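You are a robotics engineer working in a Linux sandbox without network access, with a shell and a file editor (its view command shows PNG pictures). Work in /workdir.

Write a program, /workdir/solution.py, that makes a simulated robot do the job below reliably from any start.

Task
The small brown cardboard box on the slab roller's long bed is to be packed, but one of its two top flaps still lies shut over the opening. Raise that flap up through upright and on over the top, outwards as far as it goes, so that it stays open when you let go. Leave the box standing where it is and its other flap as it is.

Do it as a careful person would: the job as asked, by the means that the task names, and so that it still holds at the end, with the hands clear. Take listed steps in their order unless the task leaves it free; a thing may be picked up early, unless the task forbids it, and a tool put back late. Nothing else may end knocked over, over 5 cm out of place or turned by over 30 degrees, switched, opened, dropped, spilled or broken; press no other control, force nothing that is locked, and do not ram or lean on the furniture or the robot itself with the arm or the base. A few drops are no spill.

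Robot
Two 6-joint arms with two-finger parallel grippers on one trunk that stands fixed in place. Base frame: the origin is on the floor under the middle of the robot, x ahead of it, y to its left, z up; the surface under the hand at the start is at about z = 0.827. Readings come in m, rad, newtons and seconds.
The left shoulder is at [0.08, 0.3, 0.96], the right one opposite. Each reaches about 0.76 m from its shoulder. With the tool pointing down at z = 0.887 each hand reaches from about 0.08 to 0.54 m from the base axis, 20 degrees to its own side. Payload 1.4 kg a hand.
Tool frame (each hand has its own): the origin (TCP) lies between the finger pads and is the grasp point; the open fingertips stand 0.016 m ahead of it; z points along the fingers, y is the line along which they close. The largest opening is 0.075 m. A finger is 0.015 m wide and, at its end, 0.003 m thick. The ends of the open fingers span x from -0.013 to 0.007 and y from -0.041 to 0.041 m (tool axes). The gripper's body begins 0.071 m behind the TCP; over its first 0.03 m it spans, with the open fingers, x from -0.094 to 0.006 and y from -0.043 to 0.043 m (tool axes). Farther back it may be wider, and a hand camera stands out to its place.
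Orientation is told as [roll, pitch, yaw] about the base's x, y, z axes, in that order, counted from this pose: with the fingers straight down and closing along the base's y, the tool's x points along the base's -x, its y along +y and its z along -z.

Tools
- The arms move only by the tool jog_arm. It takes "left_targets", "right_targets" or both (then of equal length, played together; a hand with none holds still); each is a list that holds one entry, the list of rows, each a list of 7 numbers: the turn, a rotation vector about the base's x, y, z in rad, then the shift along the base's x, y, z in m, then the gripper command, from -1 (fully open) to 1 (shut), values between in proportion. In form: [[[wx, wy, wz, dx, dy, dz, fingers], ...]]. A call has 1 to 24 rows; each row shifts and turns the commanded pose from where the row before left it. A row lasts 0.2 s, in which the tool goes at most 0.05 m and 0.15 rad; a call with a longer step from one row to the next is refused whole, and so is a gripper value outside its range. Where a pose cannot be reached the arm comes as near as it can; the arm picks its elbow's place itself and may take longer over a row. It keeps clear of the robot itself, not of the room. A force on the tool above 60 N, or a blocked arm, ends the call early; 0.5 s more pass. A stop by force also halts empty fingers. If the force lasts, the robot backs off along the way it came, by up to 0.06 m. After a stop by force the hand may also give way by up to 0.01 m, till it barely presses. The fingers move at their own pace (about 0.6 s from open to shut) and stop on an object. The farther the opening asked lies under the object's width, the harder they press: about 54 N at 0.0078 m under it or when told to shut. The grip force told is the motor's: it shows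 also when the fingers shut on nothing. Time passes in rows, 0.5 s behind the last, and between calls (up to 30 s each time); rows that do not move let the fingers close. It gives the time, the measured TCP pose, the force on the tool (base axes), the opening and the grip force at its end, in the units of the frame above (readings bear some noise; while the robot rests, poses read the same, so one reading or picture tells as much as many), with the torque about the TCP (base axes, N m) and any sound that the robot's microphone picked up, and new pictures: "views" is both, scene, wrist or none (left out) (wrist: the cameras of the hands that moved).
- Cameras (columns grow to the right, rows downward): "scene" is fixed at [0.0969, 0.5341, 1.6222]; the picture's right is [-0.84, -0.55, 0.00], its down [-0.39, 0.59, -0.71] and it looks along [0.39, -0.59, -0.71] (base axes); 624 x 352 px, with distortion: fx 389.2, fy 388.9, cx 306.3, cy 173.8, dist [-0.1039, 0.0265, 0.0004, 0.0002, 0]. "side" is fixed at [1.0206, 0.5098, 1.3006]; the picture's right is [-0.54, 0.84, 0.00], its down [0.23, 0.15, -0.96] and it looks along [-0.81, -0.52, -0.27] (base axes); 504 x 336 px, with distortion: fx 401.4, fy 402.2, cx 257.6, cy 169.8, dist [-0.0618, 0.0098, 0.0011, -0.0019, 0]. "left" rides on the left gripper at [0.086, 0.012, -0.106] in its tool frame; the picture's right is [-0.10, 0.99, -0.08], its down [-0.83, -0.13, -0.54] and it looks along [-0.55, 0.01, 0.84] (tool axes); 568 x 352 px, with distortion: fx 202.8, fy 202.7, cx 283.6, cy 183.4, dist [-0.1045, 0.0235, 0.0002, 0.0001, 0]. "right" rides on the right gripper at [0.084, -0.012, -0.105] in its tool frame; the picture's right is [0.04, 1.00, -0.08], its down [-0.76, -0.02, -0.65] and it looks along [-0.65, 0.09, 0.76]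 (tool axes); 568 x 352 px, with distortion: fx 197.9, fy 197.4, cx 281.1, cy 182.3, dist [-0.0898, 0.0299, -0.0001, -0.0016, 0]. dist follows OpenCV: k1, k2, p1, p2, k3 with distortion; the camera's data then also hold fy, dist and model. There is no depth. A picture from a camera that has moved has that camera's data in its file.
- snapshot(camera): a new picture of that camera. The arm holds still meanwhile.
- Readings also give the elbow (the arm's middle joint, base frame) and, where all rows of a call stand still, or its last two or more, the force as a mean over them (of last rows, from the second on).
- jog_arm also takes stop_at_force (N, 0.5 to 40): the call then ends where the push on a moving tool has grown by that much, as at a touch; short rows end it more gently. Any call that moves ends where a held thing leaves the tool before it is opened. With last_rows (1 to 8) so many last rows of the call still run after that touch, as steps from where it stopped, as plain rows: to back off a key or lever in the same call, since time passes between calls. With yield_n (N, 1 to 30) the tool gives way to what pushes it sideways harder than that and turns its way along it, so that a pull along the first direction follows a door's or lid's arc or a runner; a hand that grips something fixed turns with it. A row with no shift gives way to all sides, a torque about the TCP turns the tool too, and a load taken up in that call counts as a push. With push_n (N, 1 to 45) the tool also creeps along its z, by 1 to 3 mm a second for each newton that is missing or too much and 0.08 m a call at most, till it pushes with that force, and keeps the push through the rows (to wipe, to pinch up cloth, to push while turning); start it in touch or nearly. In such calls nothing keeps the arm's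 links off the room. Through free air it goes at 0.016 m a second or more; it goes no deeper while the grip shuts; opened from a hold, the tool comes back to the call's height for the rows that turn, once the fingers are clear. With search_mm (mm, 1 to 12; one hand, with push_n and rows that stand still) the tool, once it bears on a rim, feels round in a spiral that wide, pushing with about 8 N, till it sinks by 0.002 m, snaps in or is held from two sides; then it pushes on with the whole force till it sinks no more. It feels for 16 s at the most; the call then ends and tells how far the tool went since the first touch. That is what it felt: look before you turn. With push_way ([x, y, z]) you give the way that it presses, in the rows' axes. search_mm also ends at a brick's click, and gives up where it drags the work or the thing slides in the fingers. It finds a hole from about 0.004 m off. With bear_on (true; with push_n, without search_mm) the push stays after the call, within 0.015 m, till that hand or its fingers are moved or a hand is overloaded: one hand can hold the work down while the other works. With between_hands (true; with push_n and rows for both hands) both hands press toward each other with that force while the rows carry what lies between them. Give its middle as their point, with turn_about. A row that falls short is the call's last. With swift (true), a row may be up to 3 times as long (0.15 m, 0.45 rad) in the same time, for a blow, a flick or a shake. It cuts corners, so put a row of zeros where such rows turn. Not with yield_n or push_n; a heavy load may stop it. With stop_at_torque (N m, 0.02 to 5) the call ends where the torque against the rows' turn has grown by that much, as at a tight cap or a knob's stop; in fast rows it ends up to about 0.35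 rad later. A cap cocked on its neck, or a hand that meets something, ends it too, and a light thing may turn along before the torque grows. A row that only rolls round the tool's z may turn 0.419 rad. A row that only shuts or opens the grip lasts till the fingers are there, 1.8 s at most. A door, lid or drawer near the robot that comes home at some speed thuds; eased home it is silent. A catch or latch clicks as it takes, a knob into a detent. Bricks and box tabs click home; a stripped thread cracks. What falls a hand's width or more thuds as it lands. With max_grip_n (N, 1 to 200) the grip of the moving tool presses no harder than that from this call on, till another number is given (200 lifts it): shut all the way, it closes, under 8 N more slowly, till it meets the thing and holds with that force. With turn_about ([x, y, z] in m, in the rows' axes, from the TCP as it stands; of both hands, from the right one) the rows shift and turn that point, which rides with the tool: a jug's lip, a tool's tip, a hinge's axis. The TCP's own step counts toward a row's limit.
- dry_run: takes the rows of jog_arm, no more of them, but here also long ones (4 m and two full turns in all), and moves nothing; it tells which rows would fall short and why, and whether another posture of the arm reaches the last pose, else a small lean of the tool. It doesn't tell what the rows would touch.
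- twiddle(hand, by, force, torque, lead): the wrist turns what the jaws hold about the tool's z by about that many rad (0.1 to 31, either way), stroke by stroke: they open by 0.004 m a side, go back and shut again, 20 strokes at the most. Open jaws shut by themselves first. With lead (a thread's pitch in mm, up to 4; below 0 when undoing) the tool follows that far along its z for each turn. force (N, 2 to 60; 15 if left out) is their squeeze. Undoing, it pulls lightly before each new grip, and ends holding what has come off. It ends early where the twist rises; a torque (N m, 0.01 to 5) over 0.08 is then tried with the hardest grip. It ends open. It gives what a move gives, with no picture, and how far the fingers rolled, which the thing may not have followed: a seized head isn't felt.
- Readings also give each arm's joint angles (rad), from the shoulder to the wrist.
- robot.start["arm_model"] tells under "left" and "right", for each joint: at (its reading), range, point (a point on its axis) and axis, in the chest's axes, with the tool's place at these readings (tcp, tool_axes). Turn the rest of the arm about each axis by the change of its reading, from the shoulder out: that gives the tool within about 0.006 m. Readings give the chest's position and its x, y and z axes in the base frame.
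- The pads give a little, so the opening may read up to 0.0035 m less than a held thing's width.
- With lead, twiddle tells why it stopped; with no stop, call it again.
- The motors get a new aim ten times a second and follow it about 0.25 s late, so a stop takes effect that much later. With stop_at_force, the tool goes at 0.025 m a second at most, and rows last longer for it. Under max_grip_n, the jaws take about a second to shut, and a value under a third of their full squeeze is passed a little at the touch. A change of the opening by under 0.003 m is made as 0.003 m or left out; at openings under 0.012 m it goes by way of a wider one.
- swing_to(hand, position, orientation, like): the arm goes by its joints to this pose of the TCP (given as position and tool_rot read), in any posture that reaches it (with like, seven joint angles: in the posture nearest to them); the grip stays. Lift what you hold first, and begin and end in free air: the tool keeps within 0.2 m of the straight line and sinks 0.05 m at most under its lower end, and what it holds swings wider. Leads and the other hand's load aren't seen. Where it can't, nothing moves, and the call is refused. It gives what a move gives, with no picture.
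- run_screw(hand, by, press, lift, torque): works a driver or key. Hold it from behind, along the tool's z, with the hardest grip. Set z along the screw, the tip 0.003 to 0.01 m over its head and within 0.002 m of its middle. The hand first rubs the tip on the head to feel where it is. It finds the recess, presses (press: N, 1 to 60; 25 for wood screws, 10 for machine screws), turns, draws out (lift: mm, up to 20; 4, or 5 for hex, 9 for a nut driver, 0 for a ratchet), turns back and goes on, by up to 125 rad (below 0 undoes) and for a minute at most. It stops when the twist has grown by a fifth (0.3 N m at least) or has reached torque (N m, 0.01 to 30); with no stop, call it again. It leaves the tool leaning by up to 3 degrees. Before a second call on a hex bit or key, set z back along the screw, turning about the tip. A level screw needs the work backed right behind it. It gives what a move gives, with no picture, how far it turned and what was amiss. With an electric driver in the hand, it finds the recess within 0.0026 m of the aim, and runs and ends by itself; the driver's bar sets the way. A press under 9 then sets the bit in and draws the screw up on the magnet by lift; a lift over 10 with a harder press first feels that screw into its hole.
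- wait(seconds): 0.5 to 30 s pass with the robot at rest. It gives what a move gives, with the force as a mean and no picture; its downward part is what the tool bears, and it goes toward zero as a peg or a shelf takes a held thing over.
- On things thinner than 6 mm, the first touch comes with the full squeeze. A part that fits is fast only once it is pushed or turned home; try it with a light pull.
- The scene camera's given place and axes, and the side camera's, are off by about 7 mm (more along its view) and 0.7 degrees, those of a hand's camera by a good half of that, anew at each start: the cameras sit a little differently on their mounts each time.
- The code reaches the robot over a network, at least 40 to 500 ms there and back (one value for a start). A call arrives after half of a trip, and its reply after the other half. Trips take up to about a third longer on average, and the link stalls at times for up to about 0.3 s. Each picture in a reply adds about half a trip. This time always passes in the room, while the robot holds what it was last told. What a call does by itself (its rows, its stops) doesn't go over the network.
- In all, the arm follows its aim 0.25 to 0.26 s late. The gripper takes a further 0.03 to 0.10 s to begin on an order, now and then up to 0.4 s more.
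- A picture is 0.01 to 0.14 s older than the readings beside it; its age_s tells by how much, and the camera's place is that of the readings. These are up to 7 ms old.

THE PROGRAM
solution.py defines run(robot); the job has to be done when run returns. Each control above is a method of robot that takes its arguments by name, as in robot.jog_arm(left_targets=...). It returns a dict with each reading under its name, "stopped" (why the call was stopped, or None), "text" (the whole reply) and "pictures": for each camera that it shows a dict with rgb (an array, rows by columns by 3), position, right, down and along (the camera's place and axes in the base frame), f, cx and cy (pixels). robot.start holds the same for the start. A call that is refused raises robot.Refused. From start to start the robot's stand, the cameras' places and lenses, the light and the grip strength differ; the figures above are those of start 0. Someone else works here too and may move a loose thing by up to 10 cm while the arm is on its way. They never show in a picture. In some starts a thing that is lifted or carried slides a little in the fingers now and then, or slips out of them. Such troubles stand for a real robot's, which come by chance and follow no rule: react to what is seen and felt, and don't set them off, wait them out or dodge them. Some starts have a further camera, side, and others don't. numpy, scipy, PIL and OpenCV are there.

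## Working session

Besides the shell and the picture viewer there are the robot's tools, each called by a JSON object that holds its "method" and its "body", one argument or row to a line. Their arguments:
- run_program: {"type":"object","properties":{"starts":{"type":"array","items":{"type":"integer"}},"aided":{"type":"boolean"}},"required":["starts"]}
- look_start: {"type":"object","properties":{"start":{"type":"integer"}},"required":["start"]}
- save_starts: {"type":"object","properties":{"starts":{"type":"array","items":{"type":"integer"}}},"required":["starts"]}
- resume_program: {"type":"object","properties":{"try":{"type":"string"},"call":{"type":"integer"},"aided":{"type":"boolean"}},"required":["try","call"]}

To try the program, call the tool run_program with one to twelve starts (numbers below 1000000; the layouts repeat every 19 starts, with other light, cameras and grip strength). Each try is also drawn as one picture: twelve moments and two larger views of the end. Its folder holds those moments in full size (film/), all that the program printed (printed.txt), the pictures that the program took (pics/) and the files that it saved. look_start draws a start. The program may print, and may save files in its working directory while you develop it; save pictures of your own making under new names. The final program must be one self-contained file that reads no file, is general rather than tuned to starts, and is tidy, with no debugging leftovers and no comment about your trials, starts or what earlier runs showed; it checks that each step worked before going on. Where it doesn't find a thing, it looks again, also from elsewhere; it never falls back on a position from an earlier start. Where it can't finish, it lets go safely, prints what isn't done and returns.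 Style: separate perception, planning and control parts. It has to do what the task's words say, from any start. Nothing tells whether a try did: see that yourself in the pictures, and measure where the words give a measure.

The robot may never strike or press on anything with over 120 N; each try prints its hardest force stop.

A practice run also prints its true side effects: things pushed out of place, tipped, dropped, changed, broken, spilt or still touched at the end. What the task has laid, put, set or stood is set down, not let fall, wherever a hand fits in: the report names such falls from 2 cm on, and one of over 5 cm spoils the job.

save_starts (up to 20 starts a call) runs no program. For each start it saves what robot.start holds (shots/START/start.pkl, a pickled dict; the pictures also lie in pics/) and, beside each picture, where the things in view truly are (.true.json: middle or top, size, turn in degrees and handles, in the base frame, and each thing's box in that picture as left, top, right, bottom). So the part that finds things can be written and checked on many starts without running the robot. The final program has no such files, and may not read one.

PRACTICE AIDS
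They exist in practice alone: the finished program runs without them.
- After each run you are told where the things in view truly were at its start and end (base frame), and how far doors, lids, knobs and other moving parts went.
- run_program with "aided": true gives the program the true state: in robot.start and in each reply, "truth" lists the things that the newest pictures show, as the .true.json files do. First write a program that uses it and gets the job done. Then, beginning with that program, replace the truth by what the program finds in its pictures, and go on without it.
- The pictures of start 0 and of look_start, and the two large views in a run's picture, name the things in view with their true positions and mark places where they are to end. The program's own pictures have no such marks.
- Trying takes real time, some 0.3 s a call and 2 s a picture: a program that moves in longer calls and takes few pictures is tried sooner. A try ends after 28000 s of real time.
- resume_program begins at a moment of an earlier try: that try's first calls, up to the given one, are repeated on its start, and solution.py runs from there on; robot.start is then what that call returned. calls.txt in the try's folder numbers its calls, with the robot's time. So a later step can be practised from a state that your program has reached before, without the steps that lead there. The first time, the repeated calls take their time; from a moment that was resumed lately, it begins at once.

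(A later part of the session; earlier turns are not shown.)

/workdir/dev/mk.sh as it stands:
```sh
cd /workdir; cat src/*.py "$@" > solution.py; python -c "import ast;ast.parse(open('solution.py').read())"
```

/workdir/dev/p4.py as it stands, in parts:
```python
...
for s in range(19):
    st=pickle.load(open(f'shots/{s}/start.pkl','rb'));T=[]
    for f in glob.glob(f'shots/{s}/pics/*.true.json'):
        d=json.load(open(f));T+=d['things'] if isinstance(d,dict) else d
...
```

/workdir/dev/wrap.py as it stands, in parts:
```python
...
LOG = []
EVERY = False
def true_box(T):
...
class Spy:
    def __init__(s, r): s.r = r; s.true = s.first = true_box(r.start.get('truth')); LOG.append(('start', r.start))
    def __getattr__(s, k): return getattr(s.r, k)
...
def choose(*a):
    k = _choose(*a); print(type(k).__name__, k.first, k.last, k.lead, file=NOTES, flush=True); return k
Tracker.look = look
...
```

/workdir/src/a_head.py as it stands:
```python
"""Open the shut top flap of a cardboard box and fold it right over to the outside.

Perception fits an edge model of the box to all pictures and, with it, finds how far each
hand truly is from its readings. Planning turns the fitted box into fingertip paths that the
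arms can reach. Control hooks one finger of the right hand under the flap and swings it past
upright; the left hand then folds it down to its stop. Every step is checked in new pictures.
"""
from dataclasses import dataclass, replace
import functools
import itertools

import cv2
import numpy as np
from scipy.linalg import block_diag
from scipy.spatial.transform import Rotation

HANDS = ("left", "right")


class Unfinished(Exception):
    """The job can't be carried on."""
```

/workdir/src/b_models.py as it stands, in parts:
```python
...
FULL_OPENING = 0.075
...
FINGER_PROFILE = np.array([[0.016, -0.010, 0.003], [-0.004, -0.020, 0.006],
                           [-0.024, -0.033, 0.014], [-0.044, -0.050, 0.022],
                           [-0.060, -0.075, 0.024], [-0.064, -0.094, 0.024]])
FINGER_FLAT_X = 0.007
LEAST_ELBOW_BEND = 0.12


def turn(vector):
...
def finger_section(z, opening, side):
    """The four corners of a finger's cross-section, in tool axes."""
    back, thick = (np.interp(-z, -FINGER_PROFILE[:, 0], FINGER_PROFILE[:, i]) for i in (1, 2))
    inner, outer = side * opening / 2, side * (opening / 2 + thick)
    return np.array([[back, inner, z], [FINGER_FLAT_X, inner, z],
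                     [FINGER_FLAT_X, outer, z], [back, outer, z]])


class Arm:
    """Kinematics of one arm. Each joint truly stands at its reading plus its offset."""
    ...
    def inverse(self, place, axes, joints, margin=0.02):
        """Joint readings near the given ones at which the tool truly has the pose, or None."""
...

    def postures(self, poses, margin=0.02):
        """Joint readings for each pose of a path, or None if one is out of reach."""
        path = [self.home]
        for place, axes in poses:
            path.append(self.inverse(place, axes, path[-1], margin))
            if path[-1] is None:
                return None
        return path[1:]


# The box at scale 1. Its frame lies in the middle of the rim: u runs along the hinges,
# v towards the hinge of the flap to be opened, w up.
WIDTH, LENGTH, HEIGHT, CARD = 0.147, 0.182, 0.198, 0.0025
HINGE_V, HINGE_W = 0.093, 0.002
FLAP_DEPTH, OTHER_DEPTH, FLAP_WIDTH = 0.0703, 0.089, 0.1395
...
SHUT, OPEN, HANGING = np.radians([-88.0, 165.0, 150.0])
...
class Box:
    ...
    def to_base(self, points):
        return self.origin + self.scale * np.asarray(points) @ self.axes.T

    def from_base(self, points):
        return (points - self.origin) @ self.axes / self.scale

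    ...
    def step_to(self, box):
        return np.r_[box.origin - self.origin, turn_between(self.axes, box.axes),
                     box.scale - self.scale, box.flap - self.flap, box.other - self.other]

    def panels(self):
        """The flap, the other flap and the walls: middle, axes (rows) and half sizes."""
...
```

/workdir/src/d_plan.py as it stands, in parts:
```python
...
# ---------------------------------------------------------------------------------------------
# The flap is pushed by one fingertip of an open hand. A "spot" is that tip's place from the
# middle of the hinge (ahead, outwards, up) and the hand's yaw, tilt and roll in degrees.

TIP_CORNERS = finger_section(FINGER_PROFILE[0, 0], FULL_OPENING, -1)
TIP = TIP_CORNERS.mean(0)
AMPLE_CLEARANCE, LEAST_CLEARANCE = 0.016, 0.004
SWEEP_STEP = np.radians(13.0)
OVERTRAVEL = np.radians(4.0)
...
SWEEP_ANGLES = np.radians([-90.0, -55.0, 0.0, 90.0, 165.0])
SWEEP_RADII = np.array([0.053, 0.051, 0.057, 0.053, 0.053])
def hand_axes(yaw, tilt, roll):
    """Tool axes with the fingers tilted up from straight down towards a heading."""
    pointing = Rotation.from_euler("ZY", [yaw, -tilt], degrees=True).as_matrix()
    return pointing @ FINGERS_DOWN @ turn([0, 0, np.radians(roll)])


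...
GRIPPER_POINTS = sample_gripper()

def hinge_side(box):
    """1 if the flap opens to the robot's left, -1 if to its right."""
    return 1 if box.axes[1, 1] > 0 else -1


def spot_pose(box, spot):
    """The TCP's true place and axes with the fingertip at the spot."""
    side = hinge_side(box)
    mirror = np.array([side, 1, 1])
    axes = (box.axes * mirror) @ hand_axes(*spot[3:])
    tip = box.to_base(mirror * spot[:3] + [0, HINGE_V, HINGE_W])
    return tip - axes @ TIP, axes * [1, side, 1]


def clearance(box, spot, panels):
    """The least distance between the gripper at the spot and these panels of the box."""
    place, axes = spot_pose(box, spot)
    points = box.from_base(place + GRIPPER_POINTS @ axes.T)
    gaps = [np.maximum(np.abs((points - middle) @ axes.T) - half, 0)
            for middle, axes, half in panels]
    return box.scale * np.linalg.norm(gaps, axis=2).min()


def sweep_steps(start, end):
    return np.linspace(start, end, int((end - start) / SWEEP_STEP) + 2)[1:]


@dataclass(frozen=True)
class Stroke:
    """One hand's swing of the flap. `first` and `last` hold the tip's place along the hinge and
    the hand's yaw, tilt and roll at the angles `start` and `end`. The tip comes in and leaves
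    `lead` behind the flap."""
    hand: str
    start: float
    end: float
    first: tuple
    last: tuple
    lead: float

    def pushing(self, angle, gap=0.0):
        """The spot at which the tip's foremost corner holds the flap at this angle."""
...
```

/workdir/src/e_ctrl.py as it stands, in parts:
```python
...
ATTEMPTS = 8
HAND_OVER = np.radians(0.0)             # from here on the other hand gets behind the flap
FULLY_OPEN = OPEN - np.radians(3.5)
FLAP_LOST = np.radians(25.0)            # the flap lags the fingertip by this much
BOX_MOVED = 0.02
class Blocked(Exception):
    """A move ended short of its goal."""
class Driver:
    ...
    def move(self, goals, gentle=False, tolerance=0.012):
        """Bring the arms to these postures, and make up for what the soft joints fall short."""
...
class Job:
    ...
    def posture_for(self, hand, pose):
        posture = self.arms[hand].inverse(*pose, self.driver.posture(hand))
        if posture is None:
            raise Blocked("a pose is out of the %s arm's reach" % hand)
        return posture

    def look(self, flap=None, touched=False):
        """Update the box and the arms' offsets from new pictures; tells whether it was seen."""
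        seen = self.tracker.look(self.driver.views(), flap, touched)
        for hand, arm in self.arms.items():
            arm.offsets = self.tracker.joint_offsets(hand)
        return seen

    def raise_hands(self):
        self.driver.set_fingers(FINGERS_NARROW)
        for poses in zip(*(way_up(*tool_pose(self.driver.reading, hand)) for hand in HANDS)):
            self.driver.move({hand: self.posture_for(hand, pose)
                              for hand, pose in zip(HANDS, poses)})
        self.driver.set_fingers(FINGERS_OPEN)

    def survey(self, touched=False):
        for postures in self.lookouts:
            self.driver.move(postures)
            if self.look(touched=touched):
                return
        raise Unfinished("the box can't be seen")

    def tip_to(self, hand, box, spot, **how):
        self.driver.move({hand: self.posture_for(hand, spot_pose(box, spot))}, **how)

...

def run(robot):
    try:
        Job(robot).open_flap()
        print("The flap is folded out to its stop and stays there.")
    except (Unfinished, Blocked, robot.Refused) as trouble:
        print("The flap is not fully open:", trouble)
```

```bash
cd /workdir && python - <<'E'
s=open('src/d_plan.py').read()
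s=s.replace('''# The flap is pushed by one fingertip of an open hand. A "spot" is that tip's place from the
# middle of the hinge (ahead, outwards, up) and the hand's yaw, tilt and roll in degrees.

TIP_CORNERS = finger_section(FINGER_PROFILE[0, 0], FULL_OPENING, -1)
TIP = TIP_CORNERS.mean(0)
''','''# Both hands stay open and touch the box with one fingertip each.

TIP_CORNERS = {side: finger_section(FINGER_PROFILE[0, 0], FULL_OPENING, side) for side in (1, -1)}
''')
a=s.index('def hinge_side')
s=s[:a]+'''def hinge_side(box):
    """1 if the flap opens to the robot's left, -1 if to its right."""
    return 1 if box.axes[1, 1] > 0 else -1


class Spot(NamedTuple):
    """A fingertip's place, counted from the middle of the hinge, and the hand's yaw, tilt and
    roll in degrees. All of it is mirrored for a flap that opens to the right."""
    ahead: float
    out: float
    up: float
    attitude: tuple
    finger: int = -1

    def shifted(self, ahead, out, up):
        return self._replace(ahead=self.ahead + ahead, out=self.out + out, up=self.up + up)

    def short_of(self, way, gap):
        """Drawn back until the tip's foremost corner, going that way, has the gap left to go."""
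        corners = TIP_CORNERS[self.finger] @ hand_axes(*self.attitude).T @ way
        return self.shifted(*np.multiply(way, corners.mean() - corners.max() - gap))

    def pose(self, box):
        """The TCP's true place and axes."""
        side = hinge_side(box)
        axes = (box.axes * [side, 1, 1]) @ hand_axes(*self.attitude)
        tip = box.to_base([side * self.ahead, HINGE_V + self.out, HINGE_W + self.up])
        return tip - axes @ TIP_CORNERS[self.finger].mean(0), axes * [1, side, 1]

    def clearance(self, box):
        """The least distance between the gripper and the box."""
        place, tool_axes = self.pose(box)
        points = box.from_base(place + GRIPPER_POINTS @ tool_axes.T)
        gaps = [np.maximum(np.abs((points - middle) @ axes.T) - half, 0)
                for middle, axes, half in box.panels()]
        return box.scale * np.linalg.norm(gaps, axis=2).min()


@dataclass(frozen=True)
class Brace:
    """A fingertip held just before a wall, so that the light box can't tip or slide."""
    hand: str
    stand_off: Spot
    way_in: list
    hold: Spot

    @property
    def spots(self):
        return [self.stand_off, *self.way_in, self.hold]


def outer_braces(hand):
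    """Against the outside of the wall that bears the flap."""
    for attitude in itertools.product((-45, -30), (75, 85), (-60,)):
        hold = Spot(0.02, LENGTH / 2 - HINGE_V, -0.035, attitude).short_of([0, -1, 0], BRACE_GAP)
        yield Brace(hand, hold.shifted(-0.14, 0.12, 0.13), [hold.shifted(-0.03, 0.04, 0.005)], hold)


def inner_braces(hand):
    """Astride the opposite wall, against its inside."""
    for tilt, ahead in itertools.product((55, 62, 70), (0.02, -0.01)):
        hold = Spot(ahead, CARD - LENGTH / 2 - HINGE_V, -0.022, (-4, tilt, 0), finger=1)
        hold = hold.short_of([0, -1, 0], BRACE_GAP)
        yield Brace(hand, hold.shifted(-0.13, 0.02, 0.11),
                    [hold.shifted(-0.02, 0.02, 0.05), hold.shifted(0, 0.02, 0)], hold)


@dataclass(frozen=True)
class Stroke:
    """One hand's swing of the flap. `first` and `last` hold the tip's place along the hinge and
    the hand's attitude at the angles `start` and `end`. The tip comes in `lead` behind the flap."""
    hand: str
    start: float
    end: float
    first: tuple
    last: tuple
    lead: float

    @property
    def angles(self):
        return np.linspace(self.start, self.end, int((self.end - self.start) / SWEEP_STEP) + 2)[1:]

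    @property
    def spots(self):
        return [self.stand_off, *self.way_in, *map(self.pushing, self.angles),
                *self.way_out(self.end)]

    def pushing(self, angle, gap=0.0):
        """The spot at which the tip holds the flap at this angle."""
        ahead, *attitude = (np.interp(angle, [self.start, self.end], pair)
                            for pair in zip(self.first, self.last))
        radius = np.interp(angle, SWEEP_ANGLES, SWEEP_RADII)
        on_flap = Spot(ahead, radius * np.sin(angle), radius * np.cos(angle), tuple(attitude))
        return on_flap.short_of([0, np.cos(angle), -np.sin(angle)], gap + CARD / 2)


class Lift(Stroke):
    """Down into the opening, under the flap's edge, and up past upright."""

    @property
    def stand_off(self):
        return Spot(-0.09, -FLAP_DEPTH - 0.09, 0.11, self.first[1:])

    @property
    def way_in(self):
        under = self.pushing(self.start, self.lead)
        down = under._replace(out=-FLAP_DEPTH).shifted(-0.01, -0.016, 0.008)
        return [down._replace(up=max(down.up, 0.02)).shifted(-0.004, -0.014, 0), down, under]

    def way_out(self, angle):
        return [self.pushing(angle)._replace(out=-FLAP_DEPTH).shifted(-0.01, -0.02, 0)]


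class Fold(Stroke):
    """Down behind the raised flap, and over the top to its stop."""

    @property
    def stand_off(self):
        return Spot(-0.14, 0.04, 0.10, self.first[1:])

    @property
    def way_in(self):
        return self.way_out(self.start)[::-1]

    def way_out(self, angle):
        behind = self.pushing(angle, self.lead)
        above = behind._replace(up=max(FLAP_DEPTH * np.cos(angle), 0)).shifted(-0.03, 0, 0.03)
        return [behind, above]


def lifts(hand, flap):
    for lead, ahead, *attitude in itertools.product((0.028, 0.022, 0.016), (0.015, 0.03, 0.0),
                                                    (52, 45, 60, 35), (58, 65, 72), (64, 56, 72)):
        for last in ((0, *attitude), (0, 45, 75, 60), (-0.01, 40, 88, 60)):
            yield Lift(hand, flap, LIFTED, (ahead, *attitude), last, lead)


def folds(hand, flap):
    for tilt, ahead, yaw in itertools.product((55, 65, 75, 85), (0.0, -0.02), (-35, -20, -10, 0)):
        yield Fold(hand, flap, OPEN + OVERTRAVEL, (ahead, yaw, tilt, 0), (ahead, -35, tilt, 0), 0.02)


def choose(plans, box, arms):
    """The stroke or brace with the most room on its way in, of those that the arm can follow."""
    @functools.cache
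    def room(spot):
        return round(min(spot.clearance(box), AMPLE_CLEARANCE), 3)

    rated = [(min(map(room, plan.way_in)), plan) for plan in plans]
    for gap, plan in sorted(rated, key=lambda pair: -pair[0]):
        if gap >= LEAST_CLEARANCE and arms[plan.hand].reaches(s.pose(box) for s in plan.spots):
            return plan
    raise Unfinished("the box is out of reach")


def plan_swing(box, arms):
    """The next stroke for the flap as it stands, and the other hand's brace."""
    near_hand, far_hand = HANDS[::hinge_side(box)]
    if box.flap < HAND_OVER:
        choices = lifts(far_hand, box.flap), outer_braces(near_hand)
    else:
        choices = folds(near_hand, box.flap), inner_braces(far_hand)
    return [choose(plans, box, arms) for plans in choices]

'''
s=s.replace("SWEEP_STEP =","BRACE_GAP = 0.001\nHAND_OVER, LIFTED = np.radians([0.0, 35.0])\nSWEEP_STEP =")
open('src/d_plan.py','w').write(s)

s=open('src/b_models.py').read()
a=s.index('    def postures(');b=s.index('# The box at scale 1')
s=s[:a]+'''    def reaches(self, poses):
        """Whether the arm can go through these poses with some reach to spare."""
        joints = self.home
        for place, axes in poses:
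            joints = self.inverse(place, axes, joints, SPARE_ANGLES)
            if joints is None:
                return False
        return True


'''+s[b:]
s=s.replace("LEAST_ELBOW_BEND = 0.12\n","LEAST_ELBOW_BEND = 0.12\nSPARE_ANGLES = np.array([0.1, 0.1, 0.35, 0.12, 0.1, 0.1])\n")
open('src/b_models.py','w').write(s)

s=open('src/a_head.py').read()
s=s.replace("import itertools\n","import itertools\nfrom typing import NamedTuple\n")
open('src/a_head.py','w').write(s)

s=open('src/e_ctrl.py').read()
s=s.replace("HAND_OVER = np.radians(0.0)             # from here on the other hand gets behind the flap\n","")
a=s.index('    def tip_to(');b=s.index('def run(')
s=s[:a]+'''    def tip_to(self, hand, spot, gentle):
        posture = self.posture_for(hand, spot.pose(self.box))
        self.driver.move({hand: posture}, gentle, tolerance=0.003)

    def check_box(self, flap=None, touched=True):
        """Look, and give the stroke up unless the box and the flap are where they should be."""
        before = self.box
        if not self.look(flap, touched):
            raise Blocked("lost sight of the box")
        if np.linalg.norm(self.box.origin - before.origin) > BOX_MOVED:
            raise Blocked("the box has moved")
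        if flap is not None and self.box.flap < flap - FLAP_LOST:
            raise Blocked("the flap did not follow the finger")

    def come_in(self, hand, spots, way_back):
        """Go from spot to spot with a look after each, and note the way back."""
        for number, spot in enumerate(spots):
            way_back.insert(0, self.driver.posture(hand))
            self.tip_to(hand, spot, gentle=number > 0)
            self.check_box(touched=number > 0)

    def sweep(self, stroke, way_back):
        """Push the flap round its hinge, and keep the way back up to date."""
        hand, box = stroke.hand, self.box
        for number, angle in enumerate(stroke.angles, 1):
            posture = self.posture_for(hand, stroke.pushing(angle).pose(box))
            self.driver.move({hand: posture}, gentle=True, tolerance=0.003)
            way_back[:-1] = [self.posture_for(hand, s.pose(box)) for s in stroke.way_out(angle)]
            if number % 3 == 0:
                self.check_box(flap=angle)

    def swing(self, stroke, brace):
        ways_back = {stroke.hand: [], brace.hand: []}
        try:
            self.driver.move({plan.hand: self.posture_for(plan.hand, plan.stand_off.pose(self.box))
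                              for plan in (stroke, brace)})
            self.check_box(touched=False)
            self.come_in(brace.hand, [*brace.way_in, brace.hold], ways_back[brace.hand])
            self.come_in(stroke.hand, stroke.way_in, ways_back[stroke.hand])
            self.sweep(stroke, ways_back[stroke.hand])
        except Blocked as trouble:
            print("Backing off:", trouble)
        for hand, postures in ways_back.items():
            for posture in postures:
                self.driver.move({hand: posture})

    def open_flap(self):
        self.raise_hands()
        self.survey()
        for _ in range(ATTEMPTS):
            self.swing(*plan_swing(self.box, self.arms))
            self.survey(touched=True)
            if self.box.flap >= FULLY_OPEN:
                return
        raise Unfinished("the flap stays short of its stop")


'''+s[b:]
open('src/e_ctrl.py','w').write(s)
s=open('dev/wrap.py').read()
s=s.replace("print(type(k).__name__, k.first, k.last, k.lead,","print(type(k).__name__, *((k.first, k.last, k.lead) if isinstance(k, Stroke) else (k.hold.attitude,)),")
open('dev/wrap.py','w').write(s)
E
cat > dev/p3.py <<'E'
from common import *
for s in range(19):
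    st=pickle.load(open(f'shots/{s}/start.pkl','rb'))
    T=[]
    for f in glob.glob(f'shots/{s}/pics/*.true.json'):
        d=json.load(open(f));T+=d['things'] if isinstance(d,dict) else d
    box=true_box(T);arms={h:Arm(st,h) for h in HANDS}
    box=replace(box,origin=box.origin+[float(x) for x in sys.argv[1:4]])
    o=[]
    for a in(-88,25):
        b=replace(box,flap=np.radians(a));t=time.time()
        try:
            k,br=plan_swing(b,arms);o.append((k.first,k.last[2],round(min(p.clearance(b) for p in k.way_in)*1e3),br.hold.attitude[:2],round(min(p.clearance(b) for p in br.way_in)*1e3),round(time.time()-t)))
        except Unfinished as e:o.append(('FAIL',round(time.time()-t)))
    print(s,*o)
E
export OMP_NUM_THREADS=1 OPENBLAS_NUM_THREADS=1; time python dev/p3.py 0 0 0; sh dev/mk.sh dev/wrap.py
```

```text
0 ((0.015, 60, 58, 72), 75, 15, (-45, 75), 41, 0) ((0.0, -20, 55, 0), 55, 20, (-4, 55), 19, 0)
1 ((0.015, 45, 65, 64), 75, 16, (-45, 75), 44, 0) ((0.0, -35, 55, 0), 55, 16, (-4, 55), 17, 0)
2 ((0.015, 60, 58, 72), 88, 14, (-45, 75), 39, 0) ((0.0, -10, 65, 0), 65, 19, (-4, 55), 20, 0)
3 ((0.015, 60, 58, 72), 58, 14, (-45, 75), 39, 0) ((0.0, -20, 55, 0), 55, 19, (-4, 55), 20, 0)
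4 ((0.015, 45, 65, 64), 65, 16, (-45, 75), 44, 0) ((-0.02, -35, 55, 0), 55, 16, (-4, 55), 17, 0)
5 ((0.015, 52, 65, 56), 75, 13, (-45, 75), 39, 0) ((0.0, -20, 55, 0), 55, 19, (-4, 55), 20, 0)
6 ((0.015, 60, 58, 72), 75, 14, (-45, 75), 38, 0) ((0.0, -20, 55, 0), 55, 18, (-4, 55), 20, 0)
7 ((0.015, 52, 65, 56), 75, 13, (-45, 75), 39, 0) ((0.0, -20, 55, 0), 55, 19, (-4, 55), 20, 0)
8 ((0.015, 45, 65, 64), 65, 16, (-45, 75), 45, 0) ((0.0, -20, 65, 0), 65, 17, (-4, 55), 17, 0)
9 ((0.015, 60, 58, 72), 75, 14, (-45, 75), 40, 0) ((0.0, -20, 55, 0), 55, 19, (-4, 55), 19, 0)
10 ((0.015, 45, 65, 64), 65, 16, (-45, 75), 44, 0) ((0.0, -20, 55, 0), 55, 21, (-4, 55), 17, 0)
11 ((0.015, 45, 65, 64), 65, 16, (-45, 75), 44, 0) ((-0.02, -20, 55, 0), 55, 21, (-4, 55), 17, 0)
12 ((0.015, 52, 65, 56), 75, 14, (-45, 75), 40, 0) ((0.0, -20, 55, 0), 55, 19, (-4, 55), 19, 0)
13 ((0.015, 45, 65, 64), 75, 15, (-45, 75), 45, 0) ((0.0, -20, 65, 0), 65, 18, (-4, 55), 17, 0)
14 ((0.015, 60, 58, 72), 75, 15, (-45, 75), 41, 0) ((0.0, -20, 65, 0), 65, 16, (-4, 55), 19, 0)
15 ((0.015, 52, 65, 64), 88, 14, (-45, 75), 41, 0) ((0.0, -20, 55, 0), 55, 20, (-4, 55), 19, 0)
16 ((0.015, 45, 65, 64), 65, 16, (-45, 75), 44, 0) ((0.0, -20, 65, 0), 65, 17, (-4, 55), 17, 0)
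17 ((0.015, 60, 58, 72), 75, 14, (-45, 75), 40, 0) ((-0.02, -20, 55, 0), 55, 19, (-4, 55), 19, 0)
18 ((0.015, 52, 65, 56), 75, 14, (-45, 75), 41, 0) ((0.0, -20, 55, 0), 55, 20, (-4, 55), 19, 0)
real	0m7.313s
user	0m7.269s
sys	0m0.036s
```

{"method": "run_program", "body": {
  "starts": [6,11,1,13],
  "aided": true
}}

```text
start 6: the program ran to its end; ended at 186 s after 156 calls; force stops 0; side effects: none; picture: runs/008_start6/film.png
truly, at the start (base frame, m): cardboard box right flap middle [0.525, 0.035, 1.018], turned to -88.0 degrees (shut -88.0, open 165.0); cardboard box left flap middle [0.528, -0.128, 0.981], turned to 150.4 degrees (shut -88.0, open 165.0); small cardboard box middle [0.522, -0.02, 0.923], turned 92.0 degrees; slab roller mat middle [0.734, 0.229, 0.824], its own corners [[1.081, -0.262, 0.826], [1.005, 0.762, 0.829], [0.395, 0.723, 0.826], [0.471, -0.302, 0.826]], 100% lying open; hardboard shim middle [0.775, -0.345, 0.821], turned 94.0 degrees; slab roller crank middle [0.768, -0.412, 0.881], turned to -0.0 degrees (shut 0.0, open 1260.0); slab roller carriage middle [0.762, -0.433, 0.788], slid to -0.0 (shut 0.0, open 1.1)
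truly, at the end (base frame, m): cardboard box right flap middle [0.523, 0.075, 0.985], turned to 165.0 degrees (shut -88.0, open 165.0); cardboard box left flap middle [0.529, -0.129, 0.981], turned to 150.7 degrees (shut -88.0, open 165.0); small cardboard box middle [0.523, -0.022, 0.923], turned 92.0 degrees
truly, parts that move: cardboard box right flap turns from -88 (shut) to 165 (open) degrees: -88 at the start, -88 to 165 on the way, 165 at the end; cardboard box left flap turns from -88 (shut) to 165 (open) degrees: 150.4 at the start, 150.4 to 150.7 on the way, 150.7 at the end; slab roller crank turns from 0 (shut) to 1260 (open) degrees: -0 at the start, -0 to -0 on the way, -0 at the end; slab roller carriage slides from 0 (shut) to 1100 (open) mm: -0 at the start, -0 to -0 on the way, -0 at the end
The flap is folded out to its stop and stays there.

start 11: the program ran to its end; ended at 188 s after 157 calls; force stops 0; side effects: none; picture: runs/008_start11/film.png
truly, at the start (base frame, m): cardboard box right flap middle [0.507, -0.088, 1.046], turned to -88.0 degrees (shut -88.0, open 165.0); cardboard box left flap middle [0.48, -0.271, 1.003], turned to 151.0 degrees (shut -88.0, open 165.0); small cardboard box middle [0.494, -0.149, 0.937], turned 82.0 degrees; hardboard shim middle [0.687, -0.513, 0.823], turned 85.0 degrees; slab roller crank middle [0.669, -0.578, 0.883], turned to -0.0 degrees (shut 0.0, open 1260.0); slab roller carriage middle [0.66, -0.598, 0.79], slid to -0.0 (shut 0.0, open 1.1); slab roller mat middle [0.743, 0.06, 0.826], its own corners [[1.003, -0.483, 0.827], [1.099, 0.54, 0.831], [0.492, 0.603, 0.827], [0.395, -0.42, 0.828]], 100% lying open
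truly, at the end (base frame, m): cardboard box right flap middle [0.512, -0.04, 1.008], turned to 165.0 degrees (shut -88.0, open 165.0); cardboard box left flap middle [0.481, -0.27, 1.003], turned to 151.3 degrees (shut -88.0, open 165.0); small cardboard box middle [0.494, -0.148, 0.937], turned 82.0 degrees
truly, parts that move: cardboard box right flap turns from -88 (shut) to 165 (open) degrees: -88 at the start, -88 to 165 on the way, 165 at the end; cardboard box left flap turns from -88 (shut) to 165 (open) degrees: 151 at the start, 151 to 151.3 on the way, 151.3 at the end; slab roller crank turns from 0 (shut) to 1260 (open) degrees: -0 at the start, -0 to -0 on the way, -0 at the end; slab roller carriage slides from 0 (shut) to 1100 (open) mm: -0 at the start, -0 to -0 on the way, -0 at the end
The flap is folded out to its stop and stays there.

start 1: the program ran to its end; ended at 201 s after 164 calls; force stops 0; side effects: none; picture: runs/008_start1/film.png
truly, at the start (base frame, m): cardboard box right flap middle [0.537, 0.074, 1.046], turned to -88.0 degrees (shut -88.0, open 165.0); cardboard box left flap middle [0.545, -0.111, 1.003], turned to 151.0 degrees (shut -88.0, open 165.0); small cardboard box middle [0.535, 0.012, 0.937], turned 93.0 degrees; slab roller mat middle [0.74, 0.264, 0.826], its own corners [[1.099, -0.218, 0.827], [0.997, 0.804, 0.831], [0.389, 0.749, 0.827], [0.49, -0.273, 0.828]], 100% lying open; slab roller crank middle [0.79, -0.376, 0.883], turned to -0.0 degrees (shut 0.0, open 1260.0); hardboard shim middle [0.795, -0.308, 0.823], turned 96.0 degrees; slab roller carriage middle [0.785, -0.398, 0.79], slid to -0.0 (shut 0.0, open 1.1)
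truly, at the end (base frame, m): cardboard box right flap middle [0.535, 0.119, 1.008], turned to 165.0 degrees (shut -88.0, open 165.0); cardboard box left flap middle [0.545, -0.113, 1.003], turned to 151.4 degrees (shut -88.0, open 165.0); small cardboard box middle [0.537, 0.009, 0.937], turned 93.0 degrees
truly, parts that move: cardboard box right flap turns from -88 (shut) to 165 (open) degrees: -88 at the start, -88 to 165 on the way, 165 at the end; cardboard box left flap turns from -88 (shut) to 165 (open) degrees: 151 at the start, 151 to 151.4 on the way, 151.4 at the end; slab roller crank turns from 0 (shut) to 1260 (open) degrees: -0 at the start, -0 to -0 on the way, -0 at the end; slab roller carriage slides from 0 (shut) to 1100 (open) mm: -0 at the start, -0 to -0 on the way, -0 at the end
The flap is folded out to its stop and stays there.

start 13: the program ran to its end; ended at 240 s after 165 calls; force stops 0; side effects: none; picture: runs/008_start13/film.png
truly, at the start (base frame, m): cardboard box right flap middle [0.572, -0.021, 1.054], turned to -88.0 degrees (shut -88.0, open 165.0); cardboard box left flap middle [0.552, -0.206, 1.011], turned to 151.4 degrees (shut -88.0, open 165.0); small cardboard box middle [0.561, -0.083, 0.944], turned 84.0 degrees; hardboard shim middle [0.771, -0.439, 0.829], turned 87.0 degrees; slab roller crank middle [0.756, -0.506, 0.889], turned to -0.0 degrees (shut 0.0, open 1260.0); slab roller carriage middle [0.747, -0.526, 0.795], slid to -0.0 (shut 0.0, open 1.1); slab roller mat middle [0.8, 0.135, 0.832], its own corners [[1.084, -0.395, 0.833], [1.132, 0.631, 0.837], [0.523, 0.666, 0.833], [0.474, -0.36, 0.834]], 100% lying open
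truly, at the end (base frame, m): cardboard box right flap middle [0.578, 0.026, 1.016], turned to 165.0 degrees (shut -88.0, open 165.0); cardboard box left flap middle [0.551, -0.207, 1.011], turned to 151.9 degrees (shut -88.0, open 165.0); small cardboard box middle [0.563, -0.084, 0.944], turned 83.0 degrees
truly, parts that move: cardboard box right flap turns from -88 (shut) to 165 (open) degrees: -88 at the start, -88 to 165 on the way, 165 at the end; cardboard box left flap turns from -88 (shut) to 165 (open) degrees: 151.4 at the start, 151.4 to 151.9 on the way, 151.9 at the end; slab roller crank turns from 0 (shut) to 1260 (open) degrees: -0 at the start, -0 to -0 on the way, -0 at the end; slab roller carriage slides from 0 (shut) to 1100 (open) mm: -0 at the start, -0 to -0 on the way, -0 at the end
The flap is folded out to its stop and stays there.
```

```bash
cd /workdir; for s in 6 13; do echo == $s; cat runs/008_start$s/notes.txt; done; grep -h cmd runs/008_start{1,11}/notes.txt
```

```text
== 6
t  9 ok sup0.54 rli est -88 true -88 err[1 2 2] mv[0 0 0] [0 0 0] cpu16
Lift (0.015, 60, 58, 72) (0, 45, 75, 60) 0.028
Brace (-45, 75, -60)
t 30 ok sup0.54 crli est -88 true -88 err[3 3 3] mv[0 0 0] [0 0 0]
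t 36 ok sup0.53 crli est -88 true -88 err[2 3 4] mv[0 0 0] [0 0 0]
t 43 ok sup0.53 crli est -88 true -88 err[2 4 4] mv[ 0 -2  0] [0 0 0]
t 49 ok sup0.51 crli est -88 true -88 err[2 4 4] mv[ 0 -2  0] [0 0 0]
t 55 ok sup0.52 crli est -87 true -88 err[1 5 4] mv[ 0 -2  0] [0 0 0]
t 62 ok sup0.49 crli est -88 true -88 err[1 5 3] mv[ 0 -2  0] [0 0 0]
t 72 ok sup0.50 crli est -53 cmd -51 true -53 err[2 5 4] mv[-1 -2  0] [0 0 0]
t 80 ok sup0.49 crli est -18 cmd -14 true -16 err[2 5 3] mv[-4 -2  1] [ 1 -1  1]
t 91 ok sup0.49 crli est  24 cmd  23 true  24 err[3 5 3] mv[ 0 -2  0] [0 0 0]
t105 ok sup0.51 rli est  40 true  37 err[4 4 3] mv[ 0 -1  0] [0 0 1]
Fold (0.0, -35, 55, 0) (0.0, -35, 55, 0) 0.02
Brace (-4, 55, 0)
t111 ok sup0.54 rli est  38 true  37 err[5 3 3] mv[ 0 -1  0] [0 0 1]
t117 ok sup0.54 rli est  38 true  37 err[5 1 4] mv[ 0 -1  0] [0 0 1]
t126 ok sup0.56 rli est  38 true  37 err[6 1 3] mv[ 0 -1  0] [0 0 1]
t132 ok sup0.55 rli est  38 true  37 err[6 1 3] mv[ 0 -1  0] [0 0 1]
t139 ok sup0.53 crli est  37 true  37 err[6 1 3] mv[ 0 -1  0] [0 0 1]
t146 ok sup0.53 crli est  36 true  37 err[6 1 3] mv[ 0 -1  0] [0 0 1]
t155 ok sup0.58 crli est  73 cmd  79 true  73 err[6 1 2] mv[0 2 1] [0 0 1]
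t162 ok sup0.55 crli est 114 cmd 117 true 114 err[7 0 2] mv[0 2 0] [0 0 1]
t171 ok sup0.54 crli est 158 cmd 156 true 157 err[7 1 2] mv[0 0 0] [0 0 1]
t186 ok sup0.54 crli est 163 true 165 err[9 2 3] mv[ 1 -2  0] [0 0 0]
== 13
t 11 ok sup0.54 crli est -87 true -88 err[ 4 -2  6] mv[0 0 0] [0 0 0] cpu17
Lift (0.015, 45, 65, 64) (0, 45, 75, 60) 0.028
Brace (-45, 75, -60)
t 33 ok sup0.56 crli est -88 true -88 err[ 3 -2  4] mv[0 0 0] [0 0 0]
t 41 ok sup0.58 crli est -88 true -88 err[ 3 -1  5] mv[0 0 0] [0 0 0]
t 49 ok sup0.56 crli est -87 true -88 err[ 2 -1  4] mv[0 0 0] [0 0 0]
t 57 ok sup0.54 crli est -87 true -88 err[ 2 -1  4] mv[0 0 0] [0 0 0]
t 65 ok sup0.55 crli est -88 true -88 err[ 2 -2  4] mv[0 0 0] [0 0 0]
t 74 ok sup0.56 crli est -88 true -88 err[ 2 -2  4] mv[0 0 0] [0 0 0]
t 87 ok sup0.54 crli est -55 cmd -51 true -55 err[ 2 -2  3] mv[-3  0  1] [ 0 -1  0]
t101 ok sup0.51 crli est -18 cmd -14 true -16 err[ 2 -2  3] mv[0 0 0] [0 0 0]
t112 ok sup0.51 crli est  20 cmd  23 true  20 err[ 2 -3  3] mv[0 0 0] [0 0 0]
t131 ok sup0.51 crli est  33 true  32 err[ 2 -2  4] mv[0 0 0] [0 0 0]
Fold (0.0, -20, 65, 0) (0.0, -35, 65, 0) 0.02
Brace (-4, 55, 0)
t138 ok sup0.54 crli est  33 true  32 err[ 3 -1  4] mv[0 0 0] [0 0 0]
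t146 ok sup0.54 crli est  33 true  32 err[ 4 -2  5] mv[0 0 0] [0 0 0]
t156 ok sup0.55 crli est  33 true  32 err[ 2 -1  4] mv[0 0 0] [0 0 0]
t164 ok sup0.56 crli est  33 true  32 err[ 3 -1  5] mv[0 0 0] [0 0 0]
t173 ok sup0.58 crli est  31 true  32 err[ 2 -1  5] mv[0 0 0] [0 0 0]
t183 ok sup0.60 crli est  32 true  32 err[ 2 -1  4] mv[0 0 0] [0 0 0]
t197 ok sup0.62 crli est  66 cmd  70 true  66 err[ 2 -1  4] mv[0 0 0] [0 0 0]
t206 ok sup0.55 crli est 104 cmd 107 true 106 err[ 2 -2  4] mv[0 0 0] [0 0 0]
t217 ok sup0.55 crli est 142 cmd 144 true 142 err[ 1 -1  4] mv[0 0 0] [0 0 0]
t238 ok sup0.51 crli est 164 true 165 err[ 3 -1  5] mv[ 1 -1  0] [ 0  0 -1]
t 75 ok sup0.56 crli est -54 cmd -51 true -54 err[ 1 -2  3] mv[-2 -3  1] [ 0 -1  0]
t 85 ok sup0.54 crli est -16 cmd -14 true -15 err[ 1 -3  3] mv[ 1 -2  0] [1 0 0]
t 95 ok sup0.55 crli est  21 cmd  23 true  20 err[ 2 -3  3] mv[ 1 -2  0] [0 0 0]
t165 ok sup0.58 crli est  67 cmd  69 true  68 err[-2 -2  4] mv[1 0 0] [0 0 0]
t173 ok sup0.57 crli est 106 cmd 107 true 106 err[-1 -2  4] mv[ 1 -1  0] [0 0 0]
t182 ok sup0.56 crli est 147 cmd 144 true 148 err[-2 -2  4] mv[ 1 -1  0] [0 0 0]
t 72 ok sup0.54 crli est -54 cmd -51 true -54 err[ 3 -1  2] mv[-2 -1  1] [ 0 -1  0]
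t 79 ok sup0.52 crli est -19 cmd -14 true -19 err[ 3 -1  2] mv[-2  2  1] [0 0 0]
t 90 ok sup0.51 crli est  13 cmd  23 true  13 err[ 4 -2  1] mv[1 9 2] [-2  0  0]
t154 ok sup0.60 crli est  67 cmd  71 true  67 err[ 5 -4  2] mv[0 1 0] [0 0 0]
t162 ok sup0.58 crli est 106 cmd 108 true 105 err[ 5 -4  1] mv[0 1 0] [0 0 0]
t171 ok sup0.58 crli est 143 cmd 145 true 144 err[ 5 -4  1] mv[1 1 0] [0 0 1]
```

View /workdir/runs/008_start13/film.png

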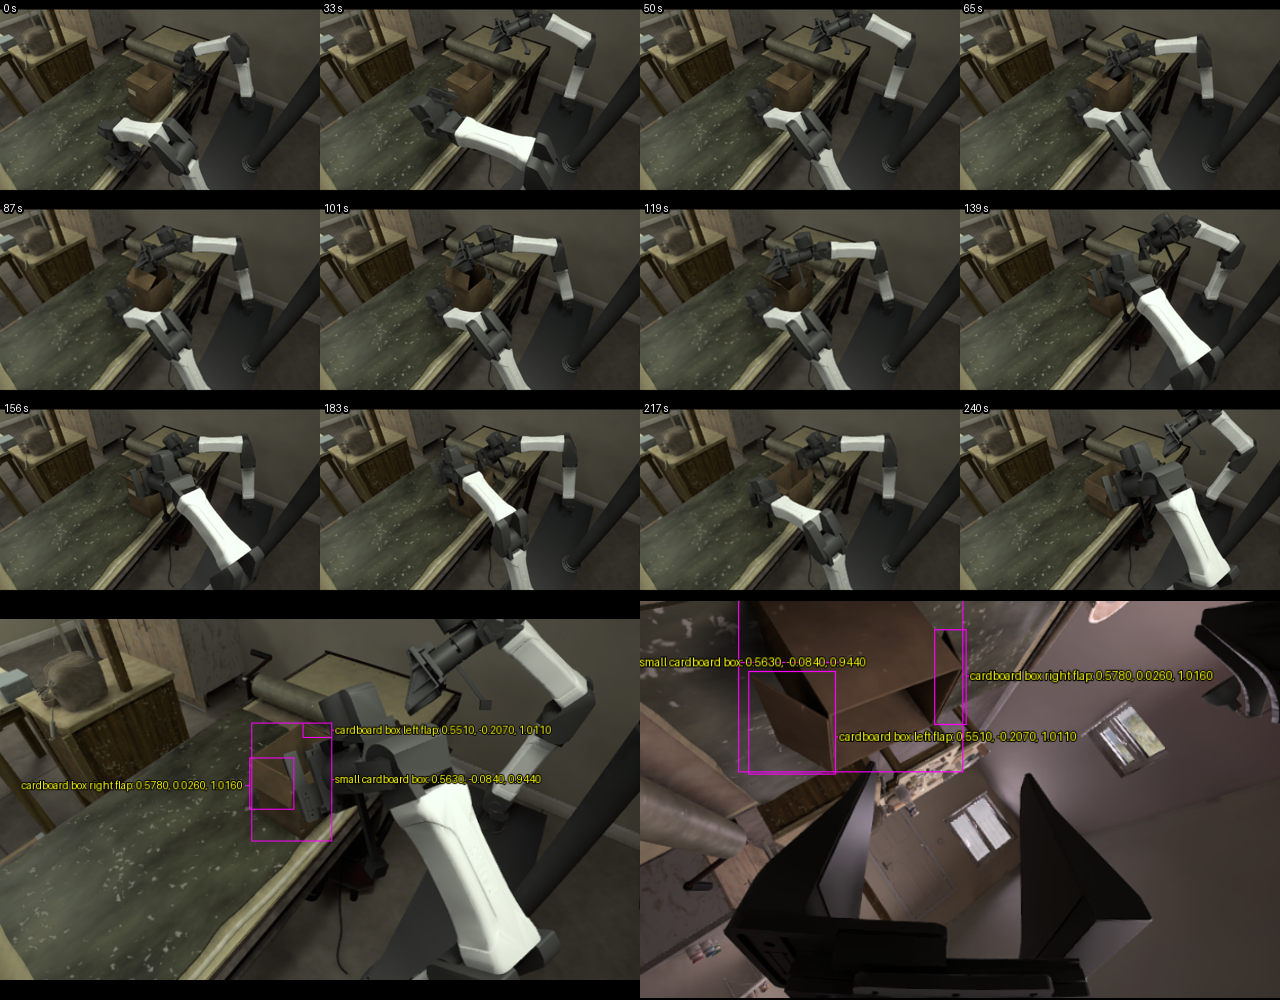

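```bash
cd /workdir; python - <<'E'
s=open('dev/wrap.py').read()
s=s.replace("LOG.append(('start', r.start))","LOG.append(('start', r.start)); s.start = {**r.start, 'pictures': {k: v for k, v in r.start['pictures'].items() if k not in DROP}}")
s=s.replace("EVERY = False","DROP = ('side',)")
open('dev/wrap.py','w').write(s)
E
cat > dev/sum2.py <<'E'
from common import *
for d in sys.argv[1:]:
    L=pickle.load(open(d+'/log.pkl','rb'));N=open(d+'/notes.txt').read().split('\n')
    K=[l for l in L if l[0]=='look'];T=[Box(**k[5]) for k in K];E=[Box(**k[6]) for k in K]
    mv=np.array([T[0].step_to(t) for t in T]);er=np.array([t.step_to(e) for t,e in zip(T,E)])
    lag=[round(np.degrees(t.flap-k[3][0])) for k,t in zip(K,T) if k[3][0] is not None]
    sup=[float(n.split('sup')[1][:4]) for n in N if 'sup' in n]
    F=max(np.linalg.norm(l[2][h+'_contact_force']) for l in L if l[0]=='jog' for h in HANDS)
    print(d.split('_')[-1],len(L[0][1]['pictures']),'cams looks',len(K),'NO',sum(' NO ' in n for n in N),'cpu',sum('cpu' in n for n in N),'sup %.2f-%.2f'%(min(sup),max(sup)),'err %.0fmm flap %.0f end %.1f'%(np.linalg.norm(er[:,:3],axis=1).max()*1e3,np.degrees(abs(er[:,7]).max()),np.degrees(er[-1,7])),'mv %.0fmm %.0fdeg end %.0fmm'%(np.linalg.norm(mv[:,:3],axis=1).max()*1e3,np.degrees(np.linalg.norm(mv[:,3:6],axis=1).max()),np.linalg.norm(mv[-1,:3])*1e3),'lag',lag,'F%.0f'%F)
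E
sh dev/mk.sh dev/wrap.py; python dev/sum2.py runs/008*; du -sh runs; df -h . | tail -1
```

```text
start1 4 cams looks 21 NO 0 cpu 1 sup 0.52-0.60 err 11mm flap 2 end -1.4 mv 4mm 1deg end 3mm lag [-3, -1, -2, -1, -1, 4] F15
start11 4 cams looks 21 NO 0 cpu 1 sup 0.51-0.60 err 7mm flap 3 end -2.2 mv 9mm 2deg end 1mm lag [-2, -5, -10, -4, -3, -1] F13
start13 4 cams looks 21 NO 0 cpu 1 sup 0.51-0.62 err 8mm flap 2 end -0.6 mv 3mm 1deg end 2mm lag [-4, -2, -3, -4, -1, -2] F11
start6 4 cams looks 21 NO 0 cpu 1 sup 0.49-0.58 err 10mm flap 3 end -2.2 mv 5mm 1deg end 2mm lag [-2, -1, 2, -6, -3, 1] F13
846M	runs
/dev/vda        252G  2.5G   79G   4% /
```

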